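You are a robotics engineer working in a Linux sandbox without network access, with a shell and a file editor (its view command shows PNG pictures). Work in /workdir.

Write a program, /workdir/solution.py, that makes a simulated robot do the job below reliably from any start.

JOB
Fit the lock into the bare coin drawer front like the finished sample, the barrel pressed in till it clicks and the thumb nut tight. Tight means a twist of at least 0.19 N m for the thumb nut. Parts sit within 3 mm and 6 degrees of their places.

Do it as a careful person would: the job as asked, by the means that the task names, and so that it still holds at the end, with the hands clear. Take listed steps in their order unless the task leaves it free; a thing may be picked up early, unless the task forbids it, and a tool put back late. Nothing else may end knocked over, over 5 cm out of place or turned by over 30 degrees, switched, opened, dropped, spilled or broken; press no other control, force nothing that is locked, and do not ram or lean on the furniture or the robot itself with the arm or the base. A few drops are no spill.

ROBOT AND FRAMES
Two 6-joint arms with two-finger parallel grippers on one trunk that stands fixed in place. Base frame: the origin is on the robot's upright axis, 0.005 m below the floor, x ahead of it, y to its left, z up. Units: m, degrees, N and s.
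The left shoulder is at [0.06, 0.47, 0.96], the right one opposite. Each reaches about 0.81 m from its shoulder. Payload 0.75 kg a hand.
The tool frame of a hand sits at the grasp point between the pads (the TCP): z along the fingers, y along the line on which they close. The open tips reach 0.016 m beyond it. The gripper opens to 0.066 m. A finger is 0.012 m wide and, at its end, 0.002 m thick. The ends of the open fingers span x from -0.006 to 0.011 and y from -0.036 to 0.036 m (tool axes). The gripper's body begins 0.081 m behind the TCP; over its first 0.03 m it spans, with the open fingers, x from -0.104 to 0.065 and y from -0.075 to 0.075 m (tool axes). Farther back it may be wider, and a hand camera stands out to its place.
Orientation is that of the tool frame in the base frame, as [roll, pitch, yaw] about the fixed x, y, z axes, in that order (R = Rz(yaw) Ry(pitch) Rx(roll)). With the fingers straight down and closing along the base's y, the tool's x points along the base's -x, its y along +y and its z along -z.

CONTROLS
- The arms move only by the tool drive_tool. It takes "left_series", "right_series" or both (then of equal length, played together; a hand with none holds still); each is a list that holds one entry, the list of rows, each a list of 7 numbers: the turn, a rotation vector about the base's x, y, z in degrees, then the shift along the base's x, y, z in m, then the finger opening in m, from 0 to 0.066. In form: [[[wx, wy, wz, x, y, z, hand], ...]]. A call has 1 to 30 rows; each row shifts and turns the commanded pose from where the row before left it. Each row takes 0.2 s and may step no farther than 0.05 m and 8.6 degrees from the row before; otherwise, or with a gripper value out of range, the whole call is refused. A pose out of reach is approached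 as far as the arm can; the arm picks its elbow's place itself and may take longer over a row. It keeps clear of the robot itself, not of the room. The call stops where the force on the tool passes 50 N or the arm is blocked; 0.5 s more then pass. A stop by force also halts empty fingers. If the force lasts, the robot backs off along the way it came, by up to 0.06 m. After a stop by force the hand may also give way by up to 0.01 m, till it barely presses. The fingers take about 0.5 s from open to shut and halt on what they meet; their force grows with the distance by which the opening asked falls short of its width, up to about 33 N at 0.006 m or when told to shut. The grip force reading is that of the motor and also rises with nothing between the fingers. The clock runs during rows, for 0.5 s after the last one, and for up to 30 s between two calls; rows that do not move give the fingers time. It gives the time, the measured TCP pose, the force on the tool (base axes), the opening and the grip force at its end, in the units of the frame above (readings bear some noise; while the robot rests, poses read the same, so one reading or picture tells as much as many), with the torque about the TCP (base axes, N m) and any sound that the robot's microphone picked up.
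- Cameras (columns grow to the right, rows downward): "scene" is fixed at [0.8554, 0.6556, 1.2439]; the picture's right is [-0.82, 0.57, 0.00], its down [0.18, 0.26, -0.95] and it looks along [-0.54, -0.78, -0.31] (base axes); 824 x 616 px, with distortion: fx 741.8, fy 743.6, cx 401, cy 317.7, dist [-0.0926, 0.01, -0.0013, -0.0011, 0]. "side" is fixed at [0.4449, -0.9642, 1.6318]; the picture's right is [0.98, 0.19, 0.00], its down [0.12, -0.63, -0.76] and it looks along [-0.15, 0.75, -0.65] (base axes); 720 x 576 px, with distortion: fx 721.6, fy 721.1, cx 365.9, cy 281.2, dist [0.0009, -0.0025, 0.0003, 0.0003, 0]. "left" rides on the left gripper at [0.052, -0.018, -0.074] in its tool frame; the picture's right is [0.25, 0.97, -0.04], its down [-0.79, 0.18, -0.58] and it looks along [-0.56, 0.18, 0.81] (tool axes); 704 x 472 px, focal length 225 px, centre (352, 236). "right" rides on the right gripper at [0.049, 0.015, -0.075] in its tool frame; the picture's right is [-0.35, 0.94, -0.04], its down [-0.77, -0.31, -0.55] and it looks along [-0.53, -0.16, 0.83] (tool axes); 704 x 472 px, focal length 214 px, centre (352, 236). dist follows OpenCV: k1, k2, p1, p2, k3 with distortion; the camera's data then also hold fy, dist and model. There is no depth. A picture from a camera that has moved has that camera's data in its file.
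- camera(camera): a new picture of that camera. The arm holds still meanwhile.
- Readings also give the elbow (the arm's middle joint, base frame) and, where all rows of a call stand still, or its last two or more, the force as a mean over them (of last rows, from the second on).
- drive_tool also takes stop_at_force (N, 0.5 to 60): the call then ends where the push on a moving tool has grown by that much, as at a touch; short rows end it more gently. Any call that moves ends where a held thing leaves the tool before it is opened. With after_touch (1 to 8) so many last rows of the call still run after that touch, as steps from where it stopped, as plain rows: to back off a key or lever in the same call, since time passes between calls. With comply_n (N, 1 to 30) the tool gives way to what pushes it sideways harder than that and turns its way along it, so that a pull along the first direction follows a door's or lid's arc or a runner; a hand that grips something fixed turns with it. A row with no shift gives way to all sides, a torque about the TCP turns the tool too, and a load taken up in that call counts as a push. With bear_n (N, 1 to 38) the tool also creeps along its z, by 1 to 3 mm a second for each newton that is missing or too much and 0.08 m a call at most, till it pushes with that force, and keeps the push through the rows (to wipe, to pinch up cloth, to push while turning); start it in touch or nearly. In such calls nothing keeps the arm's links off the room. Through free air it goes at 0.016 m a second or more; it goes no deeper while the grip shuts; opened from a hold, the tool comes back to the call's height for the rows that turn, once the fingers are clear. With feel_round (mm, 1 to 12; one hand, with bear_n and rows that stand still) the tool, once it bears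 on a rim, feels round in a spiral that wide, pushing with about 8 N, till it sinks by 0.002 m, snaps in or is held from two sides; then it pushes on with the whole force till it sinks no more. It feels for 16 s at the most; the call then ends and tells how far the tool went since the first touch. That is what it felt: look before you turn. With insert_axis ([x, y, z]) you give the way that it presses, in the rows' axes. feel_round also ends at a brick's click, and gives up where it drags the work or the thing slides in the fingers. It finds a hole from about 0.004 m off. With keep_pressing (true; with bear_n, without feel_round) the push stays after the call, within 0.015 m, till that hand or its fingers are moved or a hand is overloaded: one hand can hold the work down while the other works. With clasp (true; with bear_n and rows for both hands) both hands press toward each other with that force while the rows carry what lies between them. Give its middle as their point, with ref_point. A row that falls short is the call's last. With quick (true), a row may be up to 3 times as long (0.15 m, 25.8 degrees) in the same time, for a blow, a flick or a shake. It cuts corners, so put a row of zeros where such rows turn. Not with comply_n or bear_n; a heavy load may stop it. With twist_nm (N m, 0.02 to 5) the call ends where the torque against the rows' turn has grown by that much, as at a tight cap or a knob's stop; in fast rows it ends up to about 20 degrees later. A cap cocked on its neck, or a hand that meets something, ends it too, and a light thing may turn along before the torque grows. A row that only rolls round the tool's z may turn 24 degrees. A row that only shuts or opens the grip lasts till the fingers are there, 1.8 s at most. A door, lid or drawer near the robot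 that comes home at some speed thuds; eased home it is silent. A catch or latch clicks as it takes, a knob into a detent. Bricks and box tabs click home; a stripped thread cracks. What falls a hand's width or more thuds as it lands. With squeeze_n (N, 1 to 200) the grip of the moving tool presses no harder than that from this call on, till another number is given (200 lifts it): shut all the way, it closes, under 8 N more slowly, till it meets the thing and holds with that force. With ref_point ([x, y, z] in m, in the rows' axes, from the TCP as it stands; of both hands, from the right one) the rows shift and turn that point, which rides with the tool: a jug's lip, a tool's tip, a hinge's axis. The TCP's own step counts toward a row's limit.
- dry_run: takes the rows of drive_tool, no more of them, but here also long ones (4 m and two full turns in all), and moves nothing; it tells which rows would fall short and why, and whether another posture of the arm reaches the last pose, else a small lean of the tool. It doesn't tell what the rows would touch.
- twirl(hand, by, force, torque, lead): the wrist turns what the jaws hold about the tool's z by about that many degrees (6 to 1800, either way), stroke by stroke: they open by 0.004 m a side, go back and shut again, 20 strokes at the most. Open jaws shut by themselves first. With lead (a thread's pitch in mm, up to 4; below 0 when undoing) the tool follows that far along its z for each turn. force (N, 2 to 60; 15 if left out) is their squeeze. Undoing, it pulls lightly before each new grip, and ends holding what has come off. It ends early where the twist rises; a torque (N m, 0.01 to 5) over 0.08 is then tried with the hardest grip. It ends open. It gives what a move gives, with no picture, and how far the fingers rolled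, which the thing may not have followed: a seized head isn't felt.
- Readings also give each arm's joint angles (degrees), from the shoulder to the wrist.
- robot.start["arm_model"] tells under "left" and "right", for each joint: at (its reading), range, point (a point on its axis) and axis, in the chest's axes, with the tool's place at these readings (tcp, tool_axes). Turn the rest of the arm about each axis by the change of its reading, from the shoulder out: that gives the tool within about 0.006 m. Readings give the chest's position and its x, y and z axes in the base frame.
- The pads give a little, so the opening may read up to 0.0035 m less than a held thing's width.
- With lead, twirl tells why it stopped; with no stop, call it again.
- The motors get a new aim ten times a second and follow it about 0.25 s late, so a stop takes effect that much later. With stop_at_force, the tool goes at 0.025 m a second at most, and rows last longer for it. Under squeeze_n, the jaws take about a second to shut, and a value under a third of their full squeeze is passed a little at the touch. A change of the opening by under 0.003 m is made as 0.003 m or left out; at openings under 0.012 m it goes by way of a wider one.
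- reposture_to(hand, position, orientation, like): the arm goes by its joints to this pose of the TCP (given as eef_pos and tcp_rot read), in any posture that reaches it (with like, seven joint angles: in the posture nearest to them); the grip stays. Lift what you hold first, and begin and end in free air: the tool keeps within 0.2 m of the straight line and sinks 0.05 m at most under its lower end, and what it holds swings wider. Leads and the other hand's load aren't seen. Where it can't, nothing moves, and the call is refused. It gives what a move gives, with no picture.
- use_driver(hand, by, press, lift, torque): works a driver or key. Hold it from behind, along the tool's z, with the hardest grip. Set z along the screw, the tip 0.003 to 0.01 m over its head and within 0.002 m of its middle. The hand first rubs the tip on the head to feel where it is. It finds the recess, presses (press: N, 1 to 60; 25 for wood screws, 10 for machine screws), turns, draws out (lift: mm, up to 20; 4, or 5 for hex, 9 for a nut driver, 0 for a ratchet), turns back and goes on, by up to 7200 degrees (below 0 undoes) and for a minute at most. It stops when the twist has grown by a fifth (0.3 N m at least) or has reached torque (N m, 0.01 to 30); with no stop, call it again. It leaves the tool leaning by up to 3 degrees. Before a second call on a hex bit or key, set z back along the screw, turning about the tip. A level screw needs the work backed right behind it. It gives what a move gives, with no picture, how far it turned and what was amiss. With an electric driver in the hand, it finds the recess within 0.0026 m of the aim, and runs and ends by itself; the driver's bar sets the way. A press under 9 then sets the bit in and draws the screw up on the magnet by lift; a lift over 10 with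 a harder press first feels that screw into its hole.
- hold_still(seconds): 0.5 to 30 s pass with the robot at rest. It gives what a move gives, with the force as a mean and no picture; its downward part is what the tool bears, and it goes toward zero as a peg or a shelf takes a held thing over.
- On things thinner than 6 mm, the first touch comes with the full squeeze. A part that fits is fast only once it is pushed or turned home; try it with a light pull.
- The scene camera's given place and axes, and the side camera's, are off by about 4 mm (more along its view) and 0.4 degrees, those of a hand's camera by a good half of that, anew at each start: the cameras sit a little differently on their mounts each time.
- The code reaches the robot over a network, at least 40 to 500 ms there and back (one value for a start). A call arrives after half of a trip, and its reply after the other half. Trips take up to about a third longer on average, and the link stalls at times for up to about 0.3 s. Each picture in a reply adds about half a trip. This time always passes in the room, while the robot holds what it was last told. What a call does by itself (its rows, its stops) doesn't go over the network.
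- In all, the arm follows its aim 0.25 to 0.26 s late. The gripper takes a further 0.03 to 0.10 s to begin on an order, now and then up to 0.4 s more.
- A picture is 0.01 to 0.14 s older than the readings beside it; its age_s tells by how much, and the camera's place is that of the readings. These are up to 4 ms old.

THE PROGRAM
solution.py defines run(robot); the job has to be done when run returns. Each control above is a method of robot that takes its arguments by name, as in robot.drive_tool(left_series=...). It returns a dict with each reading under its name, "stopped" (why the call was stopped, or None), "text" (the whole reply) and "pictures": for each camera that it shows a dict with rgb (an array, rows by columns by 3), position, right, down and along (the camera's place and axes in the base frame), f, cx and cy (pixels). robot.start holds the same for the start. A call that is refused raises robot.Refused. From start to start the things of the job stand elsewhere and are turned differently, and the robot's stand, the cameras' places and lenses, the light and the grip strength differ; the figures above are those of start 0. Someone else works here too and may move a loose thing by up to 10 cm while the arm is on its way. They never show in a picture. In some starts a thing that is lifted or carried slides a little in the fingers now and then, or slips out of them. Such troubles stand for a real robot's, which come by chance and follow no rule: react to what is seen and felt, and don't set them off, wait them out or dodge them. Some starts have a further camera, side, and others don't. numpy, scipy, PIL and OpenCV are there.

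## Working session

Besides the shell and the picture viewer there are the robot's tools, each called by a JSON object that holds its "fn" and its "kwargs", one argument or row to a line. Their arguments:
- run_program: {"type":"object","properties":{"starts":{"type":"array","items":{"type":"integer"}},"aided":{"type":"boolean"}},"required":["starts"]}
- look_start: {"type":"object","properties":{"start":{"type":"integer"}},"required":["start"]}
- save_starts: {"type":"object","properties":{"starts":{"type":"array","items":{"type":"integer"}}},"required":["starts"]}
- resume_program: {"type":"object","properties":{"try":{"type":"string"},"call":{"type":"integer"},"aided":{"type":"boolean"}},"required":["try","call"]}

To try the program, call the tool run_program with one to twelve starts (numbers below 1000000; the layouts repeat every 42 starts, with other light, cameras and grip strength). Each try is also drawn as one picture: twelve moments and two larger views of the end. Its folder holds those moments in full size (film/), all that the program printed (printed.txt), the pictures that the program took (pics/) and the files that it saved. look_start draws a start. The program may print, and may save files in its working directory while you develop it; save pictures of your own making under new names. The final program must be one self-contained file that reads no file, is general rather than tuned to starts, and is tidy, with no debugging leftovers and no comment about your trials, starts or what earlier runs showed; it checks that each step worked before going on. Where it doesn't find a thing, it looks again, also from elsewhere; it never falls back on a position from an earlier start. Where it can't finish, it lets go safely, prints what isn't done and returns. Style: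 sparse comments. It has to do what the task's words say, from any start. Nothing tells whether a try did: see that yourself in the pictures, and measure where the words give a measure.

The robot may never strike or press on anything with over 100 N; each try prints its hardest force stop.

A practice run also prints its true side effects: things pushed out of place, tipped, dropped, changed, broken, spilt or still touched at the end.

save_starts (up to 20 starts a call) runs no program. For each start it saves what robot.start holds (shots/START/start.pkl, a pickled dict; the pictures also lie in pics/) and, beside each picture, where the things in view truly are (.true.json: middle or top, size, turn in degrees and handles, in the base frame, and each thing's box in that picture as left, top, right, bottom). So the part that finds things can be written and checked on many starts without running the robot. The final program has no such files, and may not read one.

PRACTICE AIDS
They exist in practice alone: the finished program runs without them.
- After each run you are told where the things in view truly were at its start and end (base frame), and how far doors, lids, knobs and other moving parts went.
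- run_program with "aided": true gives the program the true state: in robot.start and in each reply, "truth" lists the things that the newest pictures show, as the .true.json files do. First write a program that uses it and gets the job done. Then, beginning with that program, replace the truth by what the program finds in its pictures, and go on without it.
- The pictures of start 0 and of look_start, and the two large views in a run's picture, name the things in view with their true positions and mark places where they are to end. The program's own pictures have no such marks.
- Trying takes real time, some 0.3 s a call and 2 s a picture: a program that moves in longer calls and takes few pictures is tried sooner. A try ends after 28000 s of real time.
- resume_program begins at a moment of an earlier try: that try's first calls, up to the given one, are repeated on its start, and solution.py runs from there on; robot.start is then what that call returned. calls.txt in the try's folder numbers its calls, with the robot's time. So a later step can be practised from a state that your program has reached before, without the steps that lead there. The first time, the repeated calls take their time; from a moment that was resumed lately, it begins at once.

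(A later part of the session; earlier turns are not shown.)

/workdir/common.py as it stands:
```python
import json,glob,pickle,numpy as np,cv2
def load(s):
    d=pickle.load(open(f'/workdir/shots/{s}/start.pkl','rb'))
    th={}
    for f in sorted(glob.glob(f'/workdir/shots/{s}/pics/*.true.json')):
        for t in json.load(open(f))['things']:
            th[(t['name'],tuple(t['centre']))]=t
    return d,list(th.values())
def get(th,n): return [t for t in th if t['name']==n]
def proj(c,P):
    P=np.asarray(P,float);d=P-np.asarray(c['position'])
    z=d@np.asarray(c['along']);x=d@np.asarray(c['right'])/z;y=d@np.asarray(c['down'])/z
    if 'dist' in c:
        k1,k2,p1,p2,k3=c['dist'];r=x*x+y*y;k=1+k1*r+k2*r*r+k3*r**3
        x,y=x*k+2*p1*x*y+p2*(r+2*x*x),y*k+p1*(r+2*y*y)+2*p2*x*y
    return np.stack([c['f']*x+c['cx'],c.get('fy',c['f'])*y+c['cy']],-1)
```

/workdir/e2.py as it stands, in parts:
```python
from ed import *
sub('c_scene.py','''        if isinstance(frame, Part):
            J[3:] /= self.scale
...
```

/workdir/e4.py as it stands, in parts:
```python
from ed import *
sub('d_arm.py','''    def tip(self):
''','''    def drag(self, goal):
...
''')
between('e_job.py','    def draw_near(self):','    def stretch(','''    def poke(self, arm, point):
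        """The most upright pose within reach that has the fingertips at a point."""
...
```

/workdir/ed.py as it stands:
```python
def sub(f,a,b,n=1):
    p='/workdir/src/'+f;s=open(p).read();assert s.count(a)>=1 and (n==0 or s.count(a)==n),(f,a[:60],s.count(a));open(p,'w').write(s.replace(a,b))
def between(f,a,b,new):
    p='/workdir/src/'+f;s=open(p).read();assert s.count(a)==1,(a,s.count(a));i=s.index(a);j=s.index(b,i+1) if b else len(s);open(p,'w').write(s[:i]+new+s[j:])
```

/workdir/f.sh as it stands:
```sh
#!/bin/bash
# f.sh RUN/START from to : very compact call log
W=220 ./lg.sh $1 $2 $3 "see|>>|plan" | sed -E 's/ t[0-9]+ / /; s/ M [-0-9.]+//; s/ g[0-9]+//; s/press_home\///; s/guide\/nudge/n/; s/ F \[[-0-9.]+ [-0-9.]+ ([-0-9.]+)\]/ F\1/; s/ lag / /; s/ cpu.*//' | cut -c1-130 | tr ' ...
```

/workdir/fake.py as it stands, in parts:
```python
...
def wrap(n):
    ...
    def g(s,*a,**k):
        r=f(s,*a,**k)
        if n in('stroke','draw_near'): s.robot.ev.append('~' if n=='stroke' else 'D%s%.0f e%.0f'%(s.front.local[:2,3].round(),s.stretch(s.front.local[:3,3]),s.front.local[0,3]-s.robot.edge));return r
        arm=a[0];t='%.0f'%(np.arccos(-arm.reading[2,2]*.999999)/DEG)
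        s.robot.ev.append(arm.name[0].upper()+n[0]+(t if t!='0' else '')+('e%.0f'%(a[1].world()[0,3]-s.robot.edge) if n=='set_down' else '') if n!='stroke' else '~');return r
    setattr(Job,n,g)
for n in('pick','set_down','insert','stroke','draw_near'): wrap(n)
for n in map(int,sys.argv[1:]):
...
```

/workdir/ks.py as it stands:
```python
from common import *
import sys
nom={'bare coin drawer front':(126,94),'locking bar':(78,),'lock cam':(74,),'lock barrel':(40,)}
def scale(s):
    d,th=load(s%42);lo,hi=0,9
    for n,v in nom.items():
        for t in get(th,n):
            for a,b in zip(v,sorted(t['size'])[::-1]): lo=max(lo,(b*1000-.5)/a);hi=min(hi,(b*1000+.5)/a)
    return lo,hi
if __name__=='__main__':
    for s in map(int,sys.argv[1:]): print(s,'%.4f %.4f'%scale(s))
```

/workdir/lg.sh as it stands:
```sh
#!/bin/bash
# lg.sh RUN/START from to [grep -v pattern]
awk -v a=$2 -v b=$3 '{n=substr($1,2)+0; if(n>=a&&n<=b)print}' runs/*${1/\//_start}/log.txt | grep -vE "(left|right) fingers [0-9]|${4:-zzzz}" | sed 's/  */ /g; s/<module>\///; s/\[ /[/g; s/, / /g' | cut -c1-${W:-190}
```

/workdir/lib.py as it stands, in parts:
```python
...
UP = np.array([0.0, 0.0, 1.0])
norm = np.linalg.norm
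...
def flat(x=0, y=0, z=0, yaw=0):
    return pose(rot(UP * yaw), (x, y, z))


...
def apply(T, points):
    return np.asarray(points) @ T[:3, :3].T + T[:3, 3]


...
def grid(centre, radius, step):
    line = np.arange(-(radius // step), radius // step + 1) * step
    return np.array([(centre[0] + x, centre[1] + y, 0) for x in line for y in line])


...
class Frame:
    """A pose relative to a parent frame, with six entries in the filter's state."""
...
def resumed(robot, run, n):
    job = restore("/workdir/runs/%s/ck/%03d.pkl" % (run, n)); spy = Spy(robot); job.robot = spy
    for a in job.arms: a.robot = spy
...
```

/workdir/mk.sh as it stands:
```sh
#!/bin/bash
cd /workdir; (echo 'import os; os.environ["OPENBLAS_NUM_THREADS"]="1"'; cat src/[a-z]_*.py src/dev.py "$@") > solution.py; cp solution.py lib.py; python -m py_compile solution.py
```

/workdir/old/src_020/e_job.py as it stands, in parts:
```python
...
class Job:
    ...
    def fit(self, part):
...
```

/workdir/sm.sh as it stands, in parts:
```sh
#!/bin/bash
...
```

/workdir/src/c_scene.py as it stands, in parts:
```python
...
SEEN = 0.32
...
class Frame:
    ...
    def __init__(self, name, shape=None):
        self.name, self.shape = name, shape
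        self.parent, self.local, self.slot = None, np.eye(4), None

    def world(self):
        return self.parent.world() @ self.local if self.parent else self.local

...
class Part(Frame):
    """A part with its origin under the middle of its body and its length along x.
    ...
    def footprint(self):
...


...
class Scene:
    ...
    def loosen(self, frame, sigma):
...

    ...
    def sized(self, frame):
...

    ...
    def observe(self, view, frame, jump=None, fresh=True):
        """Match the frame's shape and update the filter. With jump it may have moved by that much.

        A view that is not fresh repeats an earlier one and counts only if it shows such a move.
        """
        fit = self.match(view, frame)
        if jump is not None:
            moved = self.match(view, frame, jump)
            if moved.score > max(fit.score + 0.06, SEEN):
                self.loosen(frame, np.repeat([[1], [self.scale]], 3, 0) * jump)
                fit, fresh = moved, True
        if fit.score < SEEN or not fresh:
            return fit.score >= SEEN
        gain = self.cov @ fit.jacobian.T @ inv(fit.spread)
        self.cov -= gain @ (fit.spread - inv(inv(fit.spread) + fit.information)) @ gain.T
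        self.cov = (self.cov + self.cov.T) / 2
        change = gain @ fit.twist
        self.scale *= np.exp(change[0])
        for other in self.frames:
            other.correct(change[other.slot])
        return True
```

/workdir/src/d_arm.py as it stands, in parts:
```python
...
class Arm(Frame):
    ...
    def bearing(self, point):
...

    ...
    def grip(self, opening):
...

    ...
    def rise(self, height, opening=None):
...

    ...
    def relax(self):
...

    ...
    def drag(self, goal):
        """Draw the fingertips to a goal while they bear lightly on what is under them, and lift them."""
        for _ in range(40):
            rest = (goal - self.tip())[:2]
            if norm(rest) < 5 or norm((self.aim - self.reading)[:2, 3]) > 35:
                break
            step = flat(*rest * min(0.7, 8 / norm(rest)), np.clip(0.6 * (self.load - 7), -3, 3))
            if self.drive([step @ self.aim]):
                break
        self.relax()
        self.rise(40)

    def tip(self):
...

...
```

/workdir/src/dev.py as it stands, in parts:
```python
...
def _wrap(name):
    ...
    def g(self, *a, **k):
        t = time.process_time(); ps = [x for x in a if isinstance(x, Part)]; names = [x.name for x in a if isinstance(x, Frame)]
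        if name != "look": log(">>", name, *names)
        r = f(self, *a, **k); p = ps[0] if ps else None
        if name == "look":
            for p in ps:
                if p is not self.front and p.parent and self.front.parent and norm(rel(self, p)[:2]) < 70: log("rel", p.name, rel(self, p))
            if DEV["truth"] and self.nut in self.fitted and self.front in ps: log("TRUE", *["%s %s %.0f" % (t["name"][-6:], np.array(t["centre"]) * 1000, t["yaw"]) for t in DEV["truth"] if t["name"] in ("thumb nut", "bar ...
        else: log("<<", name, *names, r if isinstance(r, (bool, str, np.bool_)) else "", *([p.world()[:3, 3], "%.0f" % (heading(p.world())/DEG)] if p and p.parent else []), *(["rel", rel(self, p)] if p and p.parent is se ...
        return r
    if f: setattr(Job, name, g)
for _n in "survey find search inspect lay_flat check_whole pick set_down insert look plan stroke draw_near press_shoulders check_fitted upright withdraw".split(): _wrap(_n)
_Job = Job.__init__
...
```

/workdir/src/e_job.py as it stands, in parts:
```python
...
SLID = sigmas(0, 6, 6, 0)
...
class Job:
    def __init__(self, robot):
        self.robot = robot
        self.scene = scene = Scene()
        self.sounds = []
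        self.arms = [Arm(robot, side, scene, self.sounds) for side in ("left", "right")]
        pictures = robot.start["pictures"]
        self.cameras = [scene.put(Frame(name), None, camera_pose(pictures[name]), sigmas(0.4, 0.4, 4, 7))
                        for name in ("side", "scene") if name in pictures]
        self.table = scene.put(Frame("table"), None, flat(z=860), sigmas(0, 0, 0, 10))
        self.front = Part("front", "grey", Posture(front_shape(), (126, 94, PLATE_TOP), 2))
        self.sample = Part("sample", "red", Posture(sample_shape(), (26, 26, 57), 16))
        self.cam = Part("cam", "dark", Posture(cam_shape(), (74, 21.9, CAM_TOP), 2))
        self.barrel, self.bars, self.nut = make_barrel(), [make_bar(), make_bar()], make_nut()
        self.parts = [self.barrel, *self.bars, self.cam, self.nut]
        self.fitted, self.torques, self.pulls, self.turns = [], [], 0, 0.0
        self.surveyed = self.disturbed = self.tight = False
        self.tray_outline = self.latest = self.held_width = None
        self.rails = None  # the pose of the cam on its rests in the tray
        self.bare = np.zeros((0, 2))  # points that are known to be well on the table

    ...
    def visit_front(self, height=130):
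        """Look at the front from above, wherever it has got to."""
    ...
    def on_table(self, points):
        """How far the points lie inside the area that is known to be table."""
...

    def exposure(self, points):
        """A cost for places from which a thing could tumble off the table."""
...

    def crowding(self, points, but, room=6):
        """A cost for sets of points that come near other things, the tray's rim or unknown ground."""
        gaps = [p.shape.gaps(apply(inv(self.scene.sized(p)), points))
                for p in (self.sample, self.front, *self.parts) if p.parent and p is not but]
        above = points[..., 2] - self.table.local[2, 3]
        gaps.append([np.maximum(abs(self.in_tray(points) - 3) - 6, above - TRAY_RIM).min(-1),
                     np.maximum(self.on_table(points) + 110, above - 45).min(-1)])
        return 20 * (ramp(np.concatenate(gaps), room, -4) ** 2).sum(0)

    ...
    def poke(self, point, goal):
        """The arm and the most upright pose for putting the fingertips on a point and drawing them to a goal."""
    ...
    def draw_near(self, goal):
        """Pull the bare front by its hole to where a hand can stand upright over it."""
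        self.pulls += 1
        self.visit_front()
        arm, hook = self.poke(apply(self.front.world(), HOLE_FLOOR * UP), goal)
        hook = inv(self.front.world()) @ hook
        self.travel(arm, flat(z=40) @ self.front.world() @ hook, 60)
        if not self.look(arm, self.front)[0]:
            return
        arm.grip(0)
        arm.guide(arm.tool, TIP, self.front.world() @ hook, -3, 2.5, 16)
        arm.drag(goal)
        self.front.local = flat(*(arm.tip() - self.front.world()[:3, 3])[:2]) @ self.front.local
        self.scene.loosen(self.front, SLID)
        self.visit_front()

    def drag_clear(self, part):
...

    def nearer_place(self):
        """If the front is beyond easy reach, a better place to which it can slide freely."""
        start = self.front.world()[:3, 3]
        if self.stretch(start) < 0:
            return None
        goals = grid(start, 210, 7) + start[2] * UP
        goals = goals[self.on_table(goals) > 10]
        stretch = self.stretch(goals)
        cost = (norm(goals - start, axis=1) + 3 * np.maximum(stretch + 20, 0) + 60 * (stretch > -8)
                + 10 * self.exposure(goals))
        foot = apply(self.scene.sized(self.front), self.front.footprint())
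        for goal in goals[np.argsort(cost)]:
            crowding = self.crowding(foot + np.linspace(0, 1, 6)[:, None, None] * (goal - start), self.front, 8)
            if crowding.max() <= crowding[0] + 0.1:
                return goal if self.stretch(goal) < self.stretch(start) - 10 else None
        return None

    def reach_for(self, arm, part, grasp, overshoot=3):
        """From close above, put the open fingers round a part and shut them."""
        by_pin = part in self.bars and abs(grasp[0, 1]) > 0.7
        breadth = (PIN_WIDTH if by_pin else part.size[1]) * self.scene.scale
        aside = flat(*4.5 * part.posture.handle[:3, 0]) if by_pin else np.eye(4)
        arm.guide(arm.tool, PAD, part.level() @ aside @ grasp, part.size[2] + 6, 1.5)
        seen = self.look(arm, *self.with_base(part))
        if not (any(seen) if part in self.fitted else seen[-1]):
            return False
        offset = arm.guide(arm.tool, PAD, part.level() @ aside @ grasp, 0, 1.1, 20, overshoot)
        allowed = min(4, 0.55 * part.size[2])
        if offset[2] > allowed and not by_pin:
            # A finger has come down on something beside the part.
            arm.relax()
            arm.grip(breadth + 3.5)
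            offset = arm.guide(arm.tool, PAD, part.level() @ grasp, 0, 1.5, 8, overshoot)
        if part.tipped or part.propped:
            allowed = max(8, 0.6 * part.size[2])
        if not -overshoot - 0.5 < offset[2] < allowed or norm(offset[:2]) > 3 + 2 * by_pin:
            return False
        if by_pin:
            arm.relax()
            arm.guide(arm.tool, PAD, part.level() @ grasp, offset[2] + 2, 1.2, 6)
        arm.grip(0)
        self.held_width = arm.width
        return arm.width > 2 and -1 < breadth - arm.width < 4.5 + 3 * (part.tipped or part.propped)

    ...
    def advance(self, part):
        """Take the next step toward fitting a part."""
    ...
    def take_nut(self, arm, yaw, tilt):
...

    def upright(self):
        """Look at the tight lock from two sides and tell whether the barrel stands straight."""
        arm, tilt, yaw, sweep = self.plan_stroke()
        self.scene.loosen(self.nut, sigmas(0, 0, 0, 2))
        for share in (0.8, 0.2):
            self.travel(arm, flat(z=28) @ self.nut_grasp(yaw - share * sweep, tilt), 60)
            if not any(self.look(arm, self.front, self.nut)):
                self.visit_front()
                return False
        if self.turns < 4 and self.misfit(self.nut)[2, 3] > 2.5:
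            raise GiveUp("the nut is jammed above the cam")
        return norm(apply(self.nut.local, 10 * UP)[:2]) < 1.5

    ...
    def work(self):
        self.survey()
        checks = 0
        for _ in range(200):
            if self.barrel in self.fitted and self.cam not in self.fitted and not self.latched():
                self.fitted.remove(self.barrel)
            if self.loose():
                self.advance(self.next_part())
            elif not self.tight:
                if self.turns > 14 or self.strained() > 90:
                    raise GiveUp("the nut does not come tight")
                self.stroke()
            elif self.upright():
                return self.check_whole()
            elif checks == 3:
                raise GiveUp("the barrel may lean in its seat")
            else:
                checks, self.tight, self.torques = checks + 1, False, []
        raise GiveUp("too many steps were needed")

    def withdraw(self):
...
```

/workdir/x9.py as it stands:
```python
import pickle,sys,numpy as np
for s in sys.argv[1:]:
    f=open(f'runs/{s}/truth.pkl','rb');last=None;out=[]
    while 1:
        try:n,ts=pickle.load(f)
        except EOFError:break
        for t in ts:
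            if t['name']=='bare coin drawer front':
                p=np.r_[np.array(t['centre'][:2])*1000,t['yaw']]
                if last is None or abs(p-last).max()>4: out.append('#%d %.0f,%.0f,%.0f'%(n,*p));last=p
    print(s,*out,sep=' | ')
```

```bash
cd /workdir; cp -r src old/src_032; cat > e5.py <<'E'
from ed import *
sub('c_scene.py','''        self.parent, self.local, self.slot = None, np.eye(4), None
''','''        self.parent, self.local, self.slot = None, np.eye(4), None
        self.needed = SEEN  # the score at which it counts as being where it is expected
''')
sub('c_scene.py','''        if fit.score < SEEN or not fresh:
            return fit.score >= SEEN''','''        if fit.score < frame.needed or not fresh:
            return fit.score >= frame.needed''')
sub('e_job.py','''        self.sample = Part(''','''        self.front.needed = 0.27
        self.sample = Part(''')
sub('d_arm.py','''bear lightly on what is under them, and lift them."""''','''bear lightly on what is under them."""''')
sub('d_arm.py','''        self.relax()
        self.rise(40)
''','''        self.relax()
''')
sub('e_job.py','''        arm.drag(goal)
        self.front.local = flat(*(arm.tip() - self.front.world()[:3, 3])[:2]) @ self.front.local
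        self.scene.loosen(self.front, SLID)
        self.visit_front()
''','''        self.slide_front(arm, goal, 0)

    def slide_front(self, arm, goal, opening):
        start = arm.tip()
        arm.drag(start + goal - self.front.world()[:3, 3])
        self.front.local = flat(*(arm.tip() - start)[:2]) @ self.front.local
        self.scene.loosen(self.front, SLID)
        arm.grip(opening)
        arm.rise(40)
        self.visit_front()
''')
sub('e_job.py','''        arm.drag(goal)
        part.misses += 1''','''        arm.drag(goal)
        arm.rise(40)
        part.misses += 1''')
sub('e_job.py','if p.parent and p is not but]','if p.parent and but not in (p, p.parent)]')
between('e_job.py','    def nearer_place(self):','    def reach_for(','''    def front_place(self, cost):
        """The place of least cost to which the front can slide freely."""
        start = self.front.world()[:3, 3]
        goals = grid(start, 210, 7) + start[2] * UP
        goals = goals[self.on_table(goals) > 10]
        foot = apply(self.scene.sized(self.front), self.front.footprint())
        for goal in goals[np.argsort(norm(goals - start, axis=1) + cost(goals))]:
            crowding = self.crowding(foot + np.linspace(0, 1, 6)[:, None, None] * (goal - start), self.front, 8)
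            if crowding.max() <= crowding[0] + 0.1:
                return goal
        return start

    def nearer_place(self):
        """If the front is beyond easy reach, a better place for it."""
        stretch = self.stretch(self.front.world()[:3, 3])
        if stretch < 0:
            return None
        goal = self.front_place(lambda goals: 3 * np.maximum(self.stretch(goals) + 20, 0)
                                + 60 * (self.stretch(goals) > -8) + 10 * self.exposure(goals))
        return goal if self.stretch(goal) < stretch - 10 else None

''')
sub('e_job.py','''    def upright(self):''','''    def near_edge(self):
        return self.pulls > 0 and self.on_table(self.front.world()[:3, 3]) < 25

    def push_back(self):
        """Slide the front by its tight nut back from the table's edge."""
        self.pushes += 1
        self.visit_front()
        goal = self.front_place(lambda goals: 3 * np.maximum(45 - self.on_table(goals), 0))
        nut = self.nut.world()[:3, 3]
        arm, T = self.poke(nut, goal)
        if self.take_nut(arm, arm.bearing(nut), -np.arccos(-T[2, 2])):
            self.slide_front(arm, goal, arm.width + 13)

    def upright(self):''')
sub('e_job.py','''            elif self.upright():''','''            elif self.near_edge() and self.pushes < 2:
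                self.push_back()
            elif self.upright():''')
sub('e_job.py','''        self.fitted, self.torques, self.pulls, self.turns = [], [], 0, 0.0
''','''        self.fitted, self.torques = [], []
        self.pulls = self.pushes = self.turns = 0
''')
E
python e5.py; sed -i 's/stroke draw_near press_shoulders/stroke draw_near push_back drag_clear press_shoulders/; s/if name == "draw_near" else/if name in ("draw_near", "push_back") else/' src/dev.py; sed -i "s/if n in('stroke','draw_near')/if n in('stroke','draw_near','push_back')/; s/'stroke','draw_near'): wrap/'stroke','draw_near','push_back'): wrap/" fake.py; grep -n "def reach_for" src/e_job.py; ./mk.sh; for s in "0 13 15 7" "20 23 35 14"; do (timeout 550 python fake.py $s 2>&1 | grep -v "^The lock" | tail -8) & done; wait; cat x8.py
```

```text
579:    def reach_for(self, arm, part, grasp, overshoot=3):
20 592 7s D[442.  67.]0 e71 Rp12 Rs12e79 Lp18 Li18 Rp24 Ri24 Rp6 Rs6e67 Lp18 Li18 Rp7 Rs7e79 Lp24 Li24 Rp30 Ri30 ~x8 D[450.  65.]7 e79 D[457.  63.]14 e87
23 601 7s D[422.  73.]-18 e102 Rp7 Rs7e82 Lp12 Li12 Rp Rse70 Lp12 Li12 Rp6 Rs6e70 Lp12 Li12 Rp Rse70 Lp12 Li12 Rp6 Rs6e82 Lp12 Li12 ~x8
35 472 4s D[420. -75.]-20 e86 Rp Ri Rp Ri Rp Ri Rp Ri Rp Ri ~x8
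14 438 4s Rp Ri Rp Ri Rp Ri Rp Ri Rp Ri ~x8
0 556 6s D[435.  84.]-16 e92 Rp12 Rs12e75 Lp12 Li12 Rp24 Ri24 Rp12 Rs12e51 Lp6 Li6 Rp Rse99 Lp30 Li30 Rp30 Ri30 ~x8
13 602 7s D[451. 103.]-18 e107 Rp12 Rs12e74 Lp12 Li12 Rp12 Rs12e74 Lp12 Li12 Rp12 Rs12e62 Lp12 Li12 Rp12 Rs12e74 Lp12 Li12 Rp6 Rs6e74 Lp12 Li12 ~x8
15 581 7s D[433.  49.]8 e51 Rp18 Rs18e95 Lp18 Li18 Rp18 Ri18 Rp Rse47 Lp18 Li18 Rp Rse47 Lp18 Li18 Rp24 Ri24 ~x8 D[440.  45.]15 e58
7 491 5s D[357.  20.]-16 e79 Rp6 Ri6 Rp6 Ri6 Rp12 Ri12 Rp7 Ri7 Rp12 Ri12 ~x8
def run(robot):
    print(robot.start["text"][-300:])
    job = resumed(robot, '026_start8', 109); arm = job.arms[0]
    def tr(tag):
        job.view(arm.camera); print(tag, arm.sounds, arm.reading[:3, 3], [(t["name"][:10], t["centre"], t["yaw"], t["tilt"]) for t in DEV["truth"] if t["name"] in ("lock barrel", "bare coin drawer front")])
    for i in range(8):
        arm.press(3); print(i, arm.reading[2, 3], "%.0f" % arm.load, arm.sounds)
    tr("pressed")
    arm.relax(); arm.grip(25); tr("open")
    arm.drive([arm.aim] * 10); tr("waited")
    arm.grip(0); tr("shut")
    for i in range(8):
        arm.press(3); print(i, arm.reading[2, 3], "%.0f" % arm.load, arm.sounds)
    tr("pressed")
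    arm.relax(); arm.rise(15); tr("lifted"); arm.drive([arm.aim] * 10); tr("waited")
    print([t for t in DEV["truth"] if t["name"] == "lock barrel"])
```

```bash
cd /workdir; cat > e5.py <<'E'
from ed import *
between('e_job.py','    def near_edge(self):','    def upright(self):','''    def push_back(self):
        """If the front was drawn near the table's edge, slide it back by its tight nut."""
        self.pulls = 0
        for _ in range(2):
            place, nut = self.front.world()[:3, 3], self.nut.world()[:3, 3]
            goal = self.front_place(lambda goals: 5 * np.maximum(50 - self.on_table(goals), 0))
            if self.on_table(place) > min(20, self.on_table(goal) - 12):
                break
            arm, T = self.poke(nut, goal)
            if self.take_nut(arm, arm.bearing(nut), -np.arccos(min(-T[2, 2], 1))):
                self.slide_front(arm, goal, arm.width + 13)

''')
sub('e_job.py','elif self.near_edge() and self.pushes < 2:','elif self.pulls:')
sub('e_job.py','''        self.fitted, self.torques = [], []
        self.pulls = self.pushes = self.turns = 0
''','''        self.fitted, self.torques, self.pulls, self.turns = [], [], 0, 0.0
''')
E
python e5.py; ./mk.sh; for s in "15" "20"; do (timeout 550 python fake.py $s 2>&1 | grep -v "^The lock" | tail -8) & done; wait; grep -n "<< stroke" runs/032_start99/log.txt | tail -1; ls runs/032_start99/ck | grep pkl | sort -n | tail -22 | tr '\n' ' '; grep -n "<< stroke" runs/032_start62/log.txt | tail -1;  ls runs/032_start62/ck | grep pkl | sort -n | tail -12 | tr '\n' ' '
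```

```text
20 568 6s D[442.  67.]0 e71 Rp12 Rs12e79 Lp18 Li18 Rp24 Ri24 Rp6 Rs6e67 Lp18 Li18 Rp7 Rs7e79 Lp24 Li24 Rp30 Ri30 ~x8 D[450.  66.]7 e79
15 578 6s D[433.  49.]8 e51 Rp18 Rs18e95 Lp18 Li18 Rp18 Ri18 Rp Rse47 Lp18 Li18 Rp Rse47 Lp18 Li18 Rp24 Ri24 ~x8 D[439.  44.]16 e57
1376:#1039 << stroke  turns 7.18 True cpu 0.5
765.pkl 799.pkl 800.pkl 842.pkl 843.pkl 874.pkl 875.pkl 915.pkl 916.pkl 956.pkl 957.pkl 1000.pkl 1001.pkl 1041.pkl 1042.pkl 1045.pkl 1046.pkl 1048.pkl 1049.pkl 1050.pkl 1051.pkl 1052.pkl 1199:#901 << stroke  turns 5.13 True cpu 0.8
827.pkl 859.pkl 860.pkl 904.pkl 905.pkl 907.pkl 908.pkl 909.pkl 910.pkl 911.pkl 912.pkl 913.pkl 
```

```bash
cd /workdir; cat > x8.py <<'E'
Frame.needed = SEEN
def run(robot):
    job = resumed(robot, '032_start99', 1046)
    job.survey = lambda: None
    del job.survey
    Job.survey = lambda s: None
    print(job.on_table(job.front.world()[:3, 3]))
    job.work(); print(job.on_table(job.front.world()[:3, 3])); job.withdraw()
E
./mk.sh x8.py
```

```text
(no output)
```

{"fn": "resume_program", "kwargs": {
  "try": "032_start99",
  "call": 1046,
  "aided": true
}}

```text
start 99: the program ran to its end; ended at 1637 s after 49 calls; force stops 0; side effects: none; picture: runs/033_start99/film.png
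truly, at the start (base frame, m): bare coin drawer front middle [0.529, -0.02, 0.859], turned -117.0 degrees; locking bar middle [0.476, -0.175, 0.865], turned -74.0 degrees; locking bar middle [0.538, -0.189, 0.865], turned 82.0 degrees; lock cam middle [0.499, -0.327, 0.866], turned 84.0 degrees; lock barrel middle [0.52, -0.264, 0.874], turned 89.0 degrees; thumb nut middle [0.475, -0.248, 0.862], turned -136.0 degrees; green parts tray middle [0.514, -0.247, 0.858], turned -100.0 degrees; lock sample middle [0.53, 0.17, 0.877], turned -103.0 degrees; laundry token middle [0.67, -0.231, 0.856], turned 89.0 degrees; laundry token middle [0.672, -0.179, 0.856], turned 95.0 degrees; laundry token middle [0.681, -0.205, 0.856], turned -124.0 degrees; dollar coin middle [0.686, -0.144, 0.856], turned 110.0 degrees; laundry token middle [0.709, -0.24, 0.856], turned -56.0 degrees; quarter coin middle [0.703, -0.176, 0.856], turned 125.0 degrees; coin tray middle [0.715, -0.178, 0.858], turned 79.0 degrees; laundry token middle [0.699, -0.115, 0.856], turned 167.0 degrees
truly, at the end (base frame, m): bare coin drawer front middle [0.452, 0.026, 0.859], turned -123.0 degrees; locking bar middle [0.447, 0.064, 0.872], turned 56.0 degrees; locking bar middle [0.457, -0.012, 0.872], turned -123.0 degrees; lock cam middle [0.452, 0.026, 0.875], turned -124.0 degrees; lock barrel middle [0.452, 0.026, 0.873], turned 145.0 degrees; thumb nut middle [0.452, 0.026, 0.885], turned -151.0 degrees; green parts tray middle [0.514, -0.247, 0.858], turned -100.0 degrees; lock sample middle [0.53, 0.17, 0.877], turned -103.0 degrees
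-13.649824853277607
49.190130252624726
```

```bash
cd /workdir; N=14 ./sm.sh 031/40 | cut -c1-700; ls runs/031_start40/ck | grep pkl | sort -n | sed -n 25,50p | tr '\n' ' '; cat inj.py; cat > x8.py <<'E'
Frame.needed = SEEN
def run(robot):
    job = resumed(robot, '031_start40', 96)
    Job.survey = lambda s: None
    print(job.barrel.misses, job.barrel.propped, job.barrel.strayed)
    for i in range(40):
        if job.barrel in job.fitted: break
        job.advance(job.barrel)
    job.withdraw()
E
./mk.sh x8.py
```

```text
#24 pick R barrel #34 down R barrel #59 pick L barrel #60 !! INJECT barrel 0.60 27 #63 insert L barrel False [390.5 107.6 859.7] 0 #69 search barrel [389.1 69.8 860.0] 18 TIPPED1 PROP4 TRUE 394,77,860 y18 t90 #91 pick L barrel False #96 search barrel [390.2 71.8 860.2] 18 TIPPED1 PROP4 TRUE 395,79,860 y18 t90 #113 pick L barrel False #118 search barrel [390.1 73.3 859.8] 18 TIPPED1 PROP2 TRUE 395,81,860 y19 t90 #134 pick L barrel False #139 search barrel [390.2 74.4 859.0] 19 TIPPED1 PROP2 TRUE 395,82,860 y19 t90 #155 pick L barrel False #160 search barrel [389.9 74.0 859.5] 18 TIPPED1 PROP3 TRUE 395,81,860 y19 t90 
071.pkl 072.pkl 082.pkl 083.pkl 093.pkl 094.pkl 095.pkl 096.pkl 098.pkl 099.pkl 102.pkl 103.pkl 115.pkl 116.pkl 117.pkl 118.pkl 120.pkl 121.pkl 126.pkl 127.pkl 136.pkl 137.pkl 138.pkl 139.pkl 141.pkl 142.pkl # DEV: let parts fall on the way to the front, to practise recovery; stops before tightening
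_travel = Job.travel
def _tr(self, arm, goal, opening=None):
    held = self.carried()[1]
    if "rng" not in DEV: DEV["rng"] = np.random.default_rng(int(time.time() * 1000) % 100000); DEV["dropped"] = []
    r = DEV["rng"]
    if held and traceback.extract_stack()[-2].name == "insert" and held.name not in DEV["dropped"]:
        DEV["dropped"].append(held.name); T = arm.tool.world(); s = r.uniform(0, 0.9); a = r.uniform(0, 2 * np.pi)
        lean = r.uniform(10, 35) * DEG
        G = pose(rot(lean * np.array([np.cos(a), np.sin(a), 0])) @ T[:3, :3], T[:3, 3] + s * (goal - T)[:3, 3] - 12 * UP)
        arm.move(G); log("!! INJECT", held.name, "%.2f %.0f" % (s, lean / DEG)); arm.grip(arm.width + 8); arm.grip(0)
        return False
    return _travel(self, arm, goal, opening)
Job.travel = _tr
def _st(self): self.check_whole(); raise GiveUp("dev: assembled")
Job.stroke = _st
```

{"fn": "resume_program", "kwargs": {
  "try": "031_start40",
  "call": 96,
  "aided": true
}}

```text
start 40: the program ran to its end; ended at 407 s after 214 calls; force stops 0; side effects: none; picture: runs/034_start40/film.png
truly, at the start (base frame, m): bare coin drawer front middle [0.376, 0.193, 0.868], turned -108.0 degrees; locking bar middle [0.352, 0.011, 0.874], turned 14.0 degrees; locking bar middle [0.42, 0.006, 0.874], turned -67.0 degrees; lock cam middle [0.401, -0.12, 0.875], turned -53.0 degrees; lock barrel middle [0.41, -0.062, 0.883], turned 96.0 degrees; thumb nut middle [0.358, -0.042, 0.87], turned -26.0 degrees; green parts tray middle [0.391, -0.049, 0.867], turned -85.0 degrees; lock sample middle [0.378, 0.388, 0.886], turned -60.0 degrees; room key card middle [0.574, 0.256, 0.86], turned 94.0 degrees; room key card middle [0.533, 0.41, 0.86], turned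 -79.0 degrees; laundry token middle [0.579, 0.138, 0.864], turned -177.0 degrees; dollar coin middle [0.576, 0.102, 0.864], turned 126.0 degrees; laundry token middle [0.585, 0.005, 0.864], turned 105.0 degrees; quarter coin middle [0.607, 0.139, 0.864], turned 104.0 degrees; laundry token middle [0.573, 0.061, 0.864], turned 111.0 degrees; laundry token middle [0.588, 0.036, 0.864], turned -108.0 degrees
truly, at the end (base frame, m): bare coin drawer front middle [0.374, 0.194, 0.868], turned -108.0 degrees; locking bar middle [0.364, 0.007, 0.874], turned 30.0 degrees; locking bar middle [0.431, 0.018, 0.874], turned -53.0 degrees; lock cam middle [0.446, -0.11, 0.875], turned -37.0 degrees; lock barrel middle [0.374, 0.194, 0.882], turned -107.0 degrees; thumb nut middle [0.383, -0.043, 0.87], turned -12.0 degrees; lock sample middle [0.378, 0.388, 0.886], turned -60.0 degrees; room key card middle [0.533, 0.41, 0.86], turned -79.0 degrees; room key card middle [0.574, 0.256, 0.86], turned 94.0 degrees; dosing cup middle [0.618, 0.428, 0.893], turned 35.0 degrees; green parts tray middle [0.416, -0.044, 0.867], turned -72.0 degrees; lint brush middle [0.657, 0.302, 0.878], turned 130.0 degrees; laundry token middle [0.579, 0.138, 0.864], turned -177.0 degrees
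1 True False
```

```bash
cd /workdir; N=40 ./sm.sh 034/40 | cut -c1-2000; grep -c . runs/034_start40/log.txt; grep -n "drag_clear" runs/034_start40/log.txt | cut -c1-140 | head -20
```

```text
#120 pick L barrel False #125 search barrel [391.1 72.1 859.9] 19 TIPPED1 PROP3 TRUE 396,80,860 y18 t90 #139 drag_clear barrel [391.1 72.1 859.9] 19 TIPPED1 PROP3 #144 search barrel [390.5 104.3 859.8] 17 TIPPED1 PROP0 TRUE 394,110,860 y17 t90 #159 pick L barrel #169 down L barrel #174 search barrel [416.7 -61.5 864.4] -46 TIPPED1 TRUE 419,-63,864 y98 t90 #197 pick R barrel #205 down R barrel #209 search barrel [415.5 -60.8 864.3] 155 TIPPED1 TRUE 401,-51,863 y-23 t75 #227 pick L barrel #239 down L barrel #239 insert L barrel False [456.9 117.8 859.5] -45 TIPPED1 #243 search barrel [450.7 125.4 859.6] -41 TRUE 446,129,860 y138 t0 #260 pick L barrel #308 insert L barrel [-0.3 0.7 4.6 0.1 -0.1 1.0] 
301
43:#125 >> drag_clear barrel
51:#133     drag_clear/drag t177 [389.4  77.5 894.7] lag [ 0.9  4.1 -6.6] F [ 6.7 -8.4  9.6] M -0.01 w0.0 g24
52:#134     drag_clear/drag t178 [388.2  83.0 894.5] lag [ 2.2  6.6 -6.2] F [ 5.7 -8.4 10.4] M -0.01 w0.0 g24
53:#135     drag_clear/drag t178 [388.1  91.3 894.7] lag [ 2.9  6.2 -5.5] F [ 5.9 -8.1  9.2] M 0.0 w0.0 g24
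54:#136     drag_clear/drag t179 [388.9  98.2 894.7] lag [ 2.9  7.3 -5.4] F [ 5.6 -8.3  8.5] M 0.01 w0.0 g24
55:#137     drag_clear/drag t180 [389.3 105.6 894.9] lag [ 2.9  5.6 -5.9] F [ 5.4 -8.1  9.8] M -0.04 w0.0 g24
58:#139 << drag_clear barrel  [391.1  72.1 859.9] 19 TIPPED1 PROP3 cpu 0.1
```

```bash
cd /workdir; sed -i "s/t\['name'\]=='bare coin drawer front'/__import__('os').environ.get('W','drawer front') in t['name']/" x9.py; W="parts tray" python x9.py 034_start40 032_start42; ./f.sh 034/40 174 227 | cut -c1-3800
```

```text
034_start40 | #100 414,-42,-72
032_start42 | #3 461,-154,-100 | #274 458,-146,-100
#174 << find barrel True [416.7 -61.5 864.4] -46 TIPPED1 #174 << inspect barrel True [416.7 -61.5 864.4] -46 TIPPED1 #174 << search barrel [416.7 -61.5 864.4] -46 TIPPED1 TRUE 419,-63,864 y98 #175 rise/move [438.0 -55.7 966.0] [-0.1 -0.1 0.3] F-3.0 w59.7 #176 park/move [288.8 -364.7 1089.5] [-2.3 -5.2 -5.7] F2.6 w59.7 #177 travel/move [392.6 190.5 968.3] [1.9 -2.3 -4.7] F-1.2 w59.7 #178 << check_fitted #179 park/move [286.1 374.1 1087.7] [-2.5 2.7 -7.7] F2.8 w59.7 #180 travel/move [411.6 -60.7 970.0] [0.2 1.2 -2.1] F-3.6 w59.7 #182 pick/move [411.5 -58.8 928.9] [-0.2 0.6 0.6] F1.9 w30.8 #183 n [408.8 -59.0 911.7] [2.5 0.8 5.6] F1.1 w30.8 #184 n [409.9 -58.9 904.0] [3.2 1.1 10.4] F0.3 w30.8 #185 n [409.6 -58.6 904.2] [4.5 1.2 10.2] F-3.0 w30.8 #186 n [411.4 -58.9 905.3] [4.0 1.7 9.1] F-1.5 w30.8 #188 n [413.5 -57.6 898.2] [2.7 0.4 3.1] F1.7 w30.8 #189 n [413.7 -57.8 894.7] [1.8 -0.4 0.6] F1.6 w30.8 #190 n [412.7 -58.8 892.4] [2.1 -0.1 -0.1] F1.6 w30.8 #191 n [413.3 -59.2 891.5] [1.4 0.2 -2.2] F3.3 w30.8 #192 n [413.1 -59.3 891.1] [1.1 0.6 -4.8] F2.0 w30.8 #193 n [412.7 -59.8 887.6] [1.1 1.4 -4.3] F2.2 w30.8 #194 n [413.3 -60.1 884.8] [0.5 2.3 -4.2] F3.4 w30.8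 #195 n [412.8 -59.8 884.4] [0.5 2.9 -3.6] F2.5 w30.8 #196 reach_for/grip [412.7 -59.1 884.4] [0.6 2.2 -3.6] F4.4 w17.5 #197 rise/move [410.0 -62.3 947.9] [2.4 3.1 17.5] F-5.0 w17.5 #197 << pick right barrel True [414.3 -64.3 927.8] -46 TIPPED1 #198 travel/move [409.5 -51.7 957.7] [-2.5 -1.8 -0.4] F1.2 w17.5 #199 travel/move [410.0 -50.9 958.4] [-3.0 -2.6 -1.1] F-3.7 w17.5 #201 n [406.1 -52.6 890.8] [0.4 -1.5 -7.4] F9.5 w17.5 #202 let_go/relax [405.7 -54.2 895.6] [0.4 1.6 -3.8] F-1.7 w17.5 #203 let_go/grip [405.5 -54.0 896.2] [0.6 1.4 -4.4] F-2.3 w23.6 #204 rise/move [406.0 -53.0 942.6] [-0.6 -1.1 -3.4] F-3.9 w23.6 #205 rise/move [406.1 -51.9 993.6] [-0.7 -2.1 -3.0] F-4.3 w59.7 #205 << set_down right barrel [412.7 -58.2 864.2] 159 TIPPED1 #206 travel/move [425.1 -60.6 985.9] [-0.3 -2.0 8.9] F2.4 w59.7 #207 << find barrel True [415.2 -59.7 864.3] 151 TIPPED1 #208 travel/move [436.6 -53.3 940.6] [0.5 0.5 -1.5] F2.5 w59.7 #209 << find barrel True [415.5 -60.8 864.3] 155 TIPPED1 #209 << inspect barrel True [415.5 -60.8 864.3] 155 TIPPED1 #209 << search barrel [415.5 -60.8 864.3] 155 TIPPED1 TRUE 401,-51,863 y-23 #210 rise/move [435.6 -54.1 966.7] [0.9 0.7 1.4] F-4.5 w59.7 #211 park/move [290.2 -365.1 1093.4] [-4.3 -3.8 -8.3] F2.1 w59.7 #212 travel/move [408.3 -46.4 961.5] [0.5 -4.2 1.4] F-0.7 w59.7 #214 pick/move [407.0 -50.2 930.0] [0.3 1.3 -4.0] F2.9 w30.8 #215 n [407.7 -48.6 912.8] [-0.5 -0.2 -3.7] F3.5 w30.8 #216 n [407.9 -47.7 909.1] [-0.9 -1.4 -3.0] F2.4 w30.8 #217 n [408.2 -48.7 906.5] [-1.7 -1.2 -3.4] F3.8 w30.8 #218 n [407.7 -48.3 905.3] [-1.7 -1.7 -3.7] F2.8 w30.8 #220 n [406.9 -48.1 888.2] [-1.8 -1.8 -3.3] F3.0 w30.8 #221 n [406.4 -48.0 886.1] [-1.5 -2.0 -4.3] F4.0 w30.8 #222 n [405.6 -48.7 882.1] [-0.6 -1.4 -3.0] F3.5 w30.8 #223 n [405.4 -50.0 881.2] [0.4 0.3 -3.6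] F3.7 w30.8 #224 n [405.8 -49.0 880.0] [0.9 0.6 -2.4] F1.7 w30.8 #225 n [405.8 -48.0 879.3] [1.6 0.2 -1.7] F1.8 w30.8 #226 reach_for/grip [405.4 -47.8 879.1] [2.0 0.0 -1.5] F2.2 w17.5 #227 rise/move [405.1 -47.4 940.3] [-0.0 -0.7 18.5] F-3.3 w17.5 #227 << pick left barrel True [413.0 -57.6 925.6] 157 TIPPED1 
```

```bash
cd /workdir; ./mk.sh; python fake.py 14 2>&1 | tail -2
```

```text
The lock is fitted and its nut is tight.
14 438 4s Rp Ri Rp Ri Rp Ri Rp Ri Rp Ri ~x8
```

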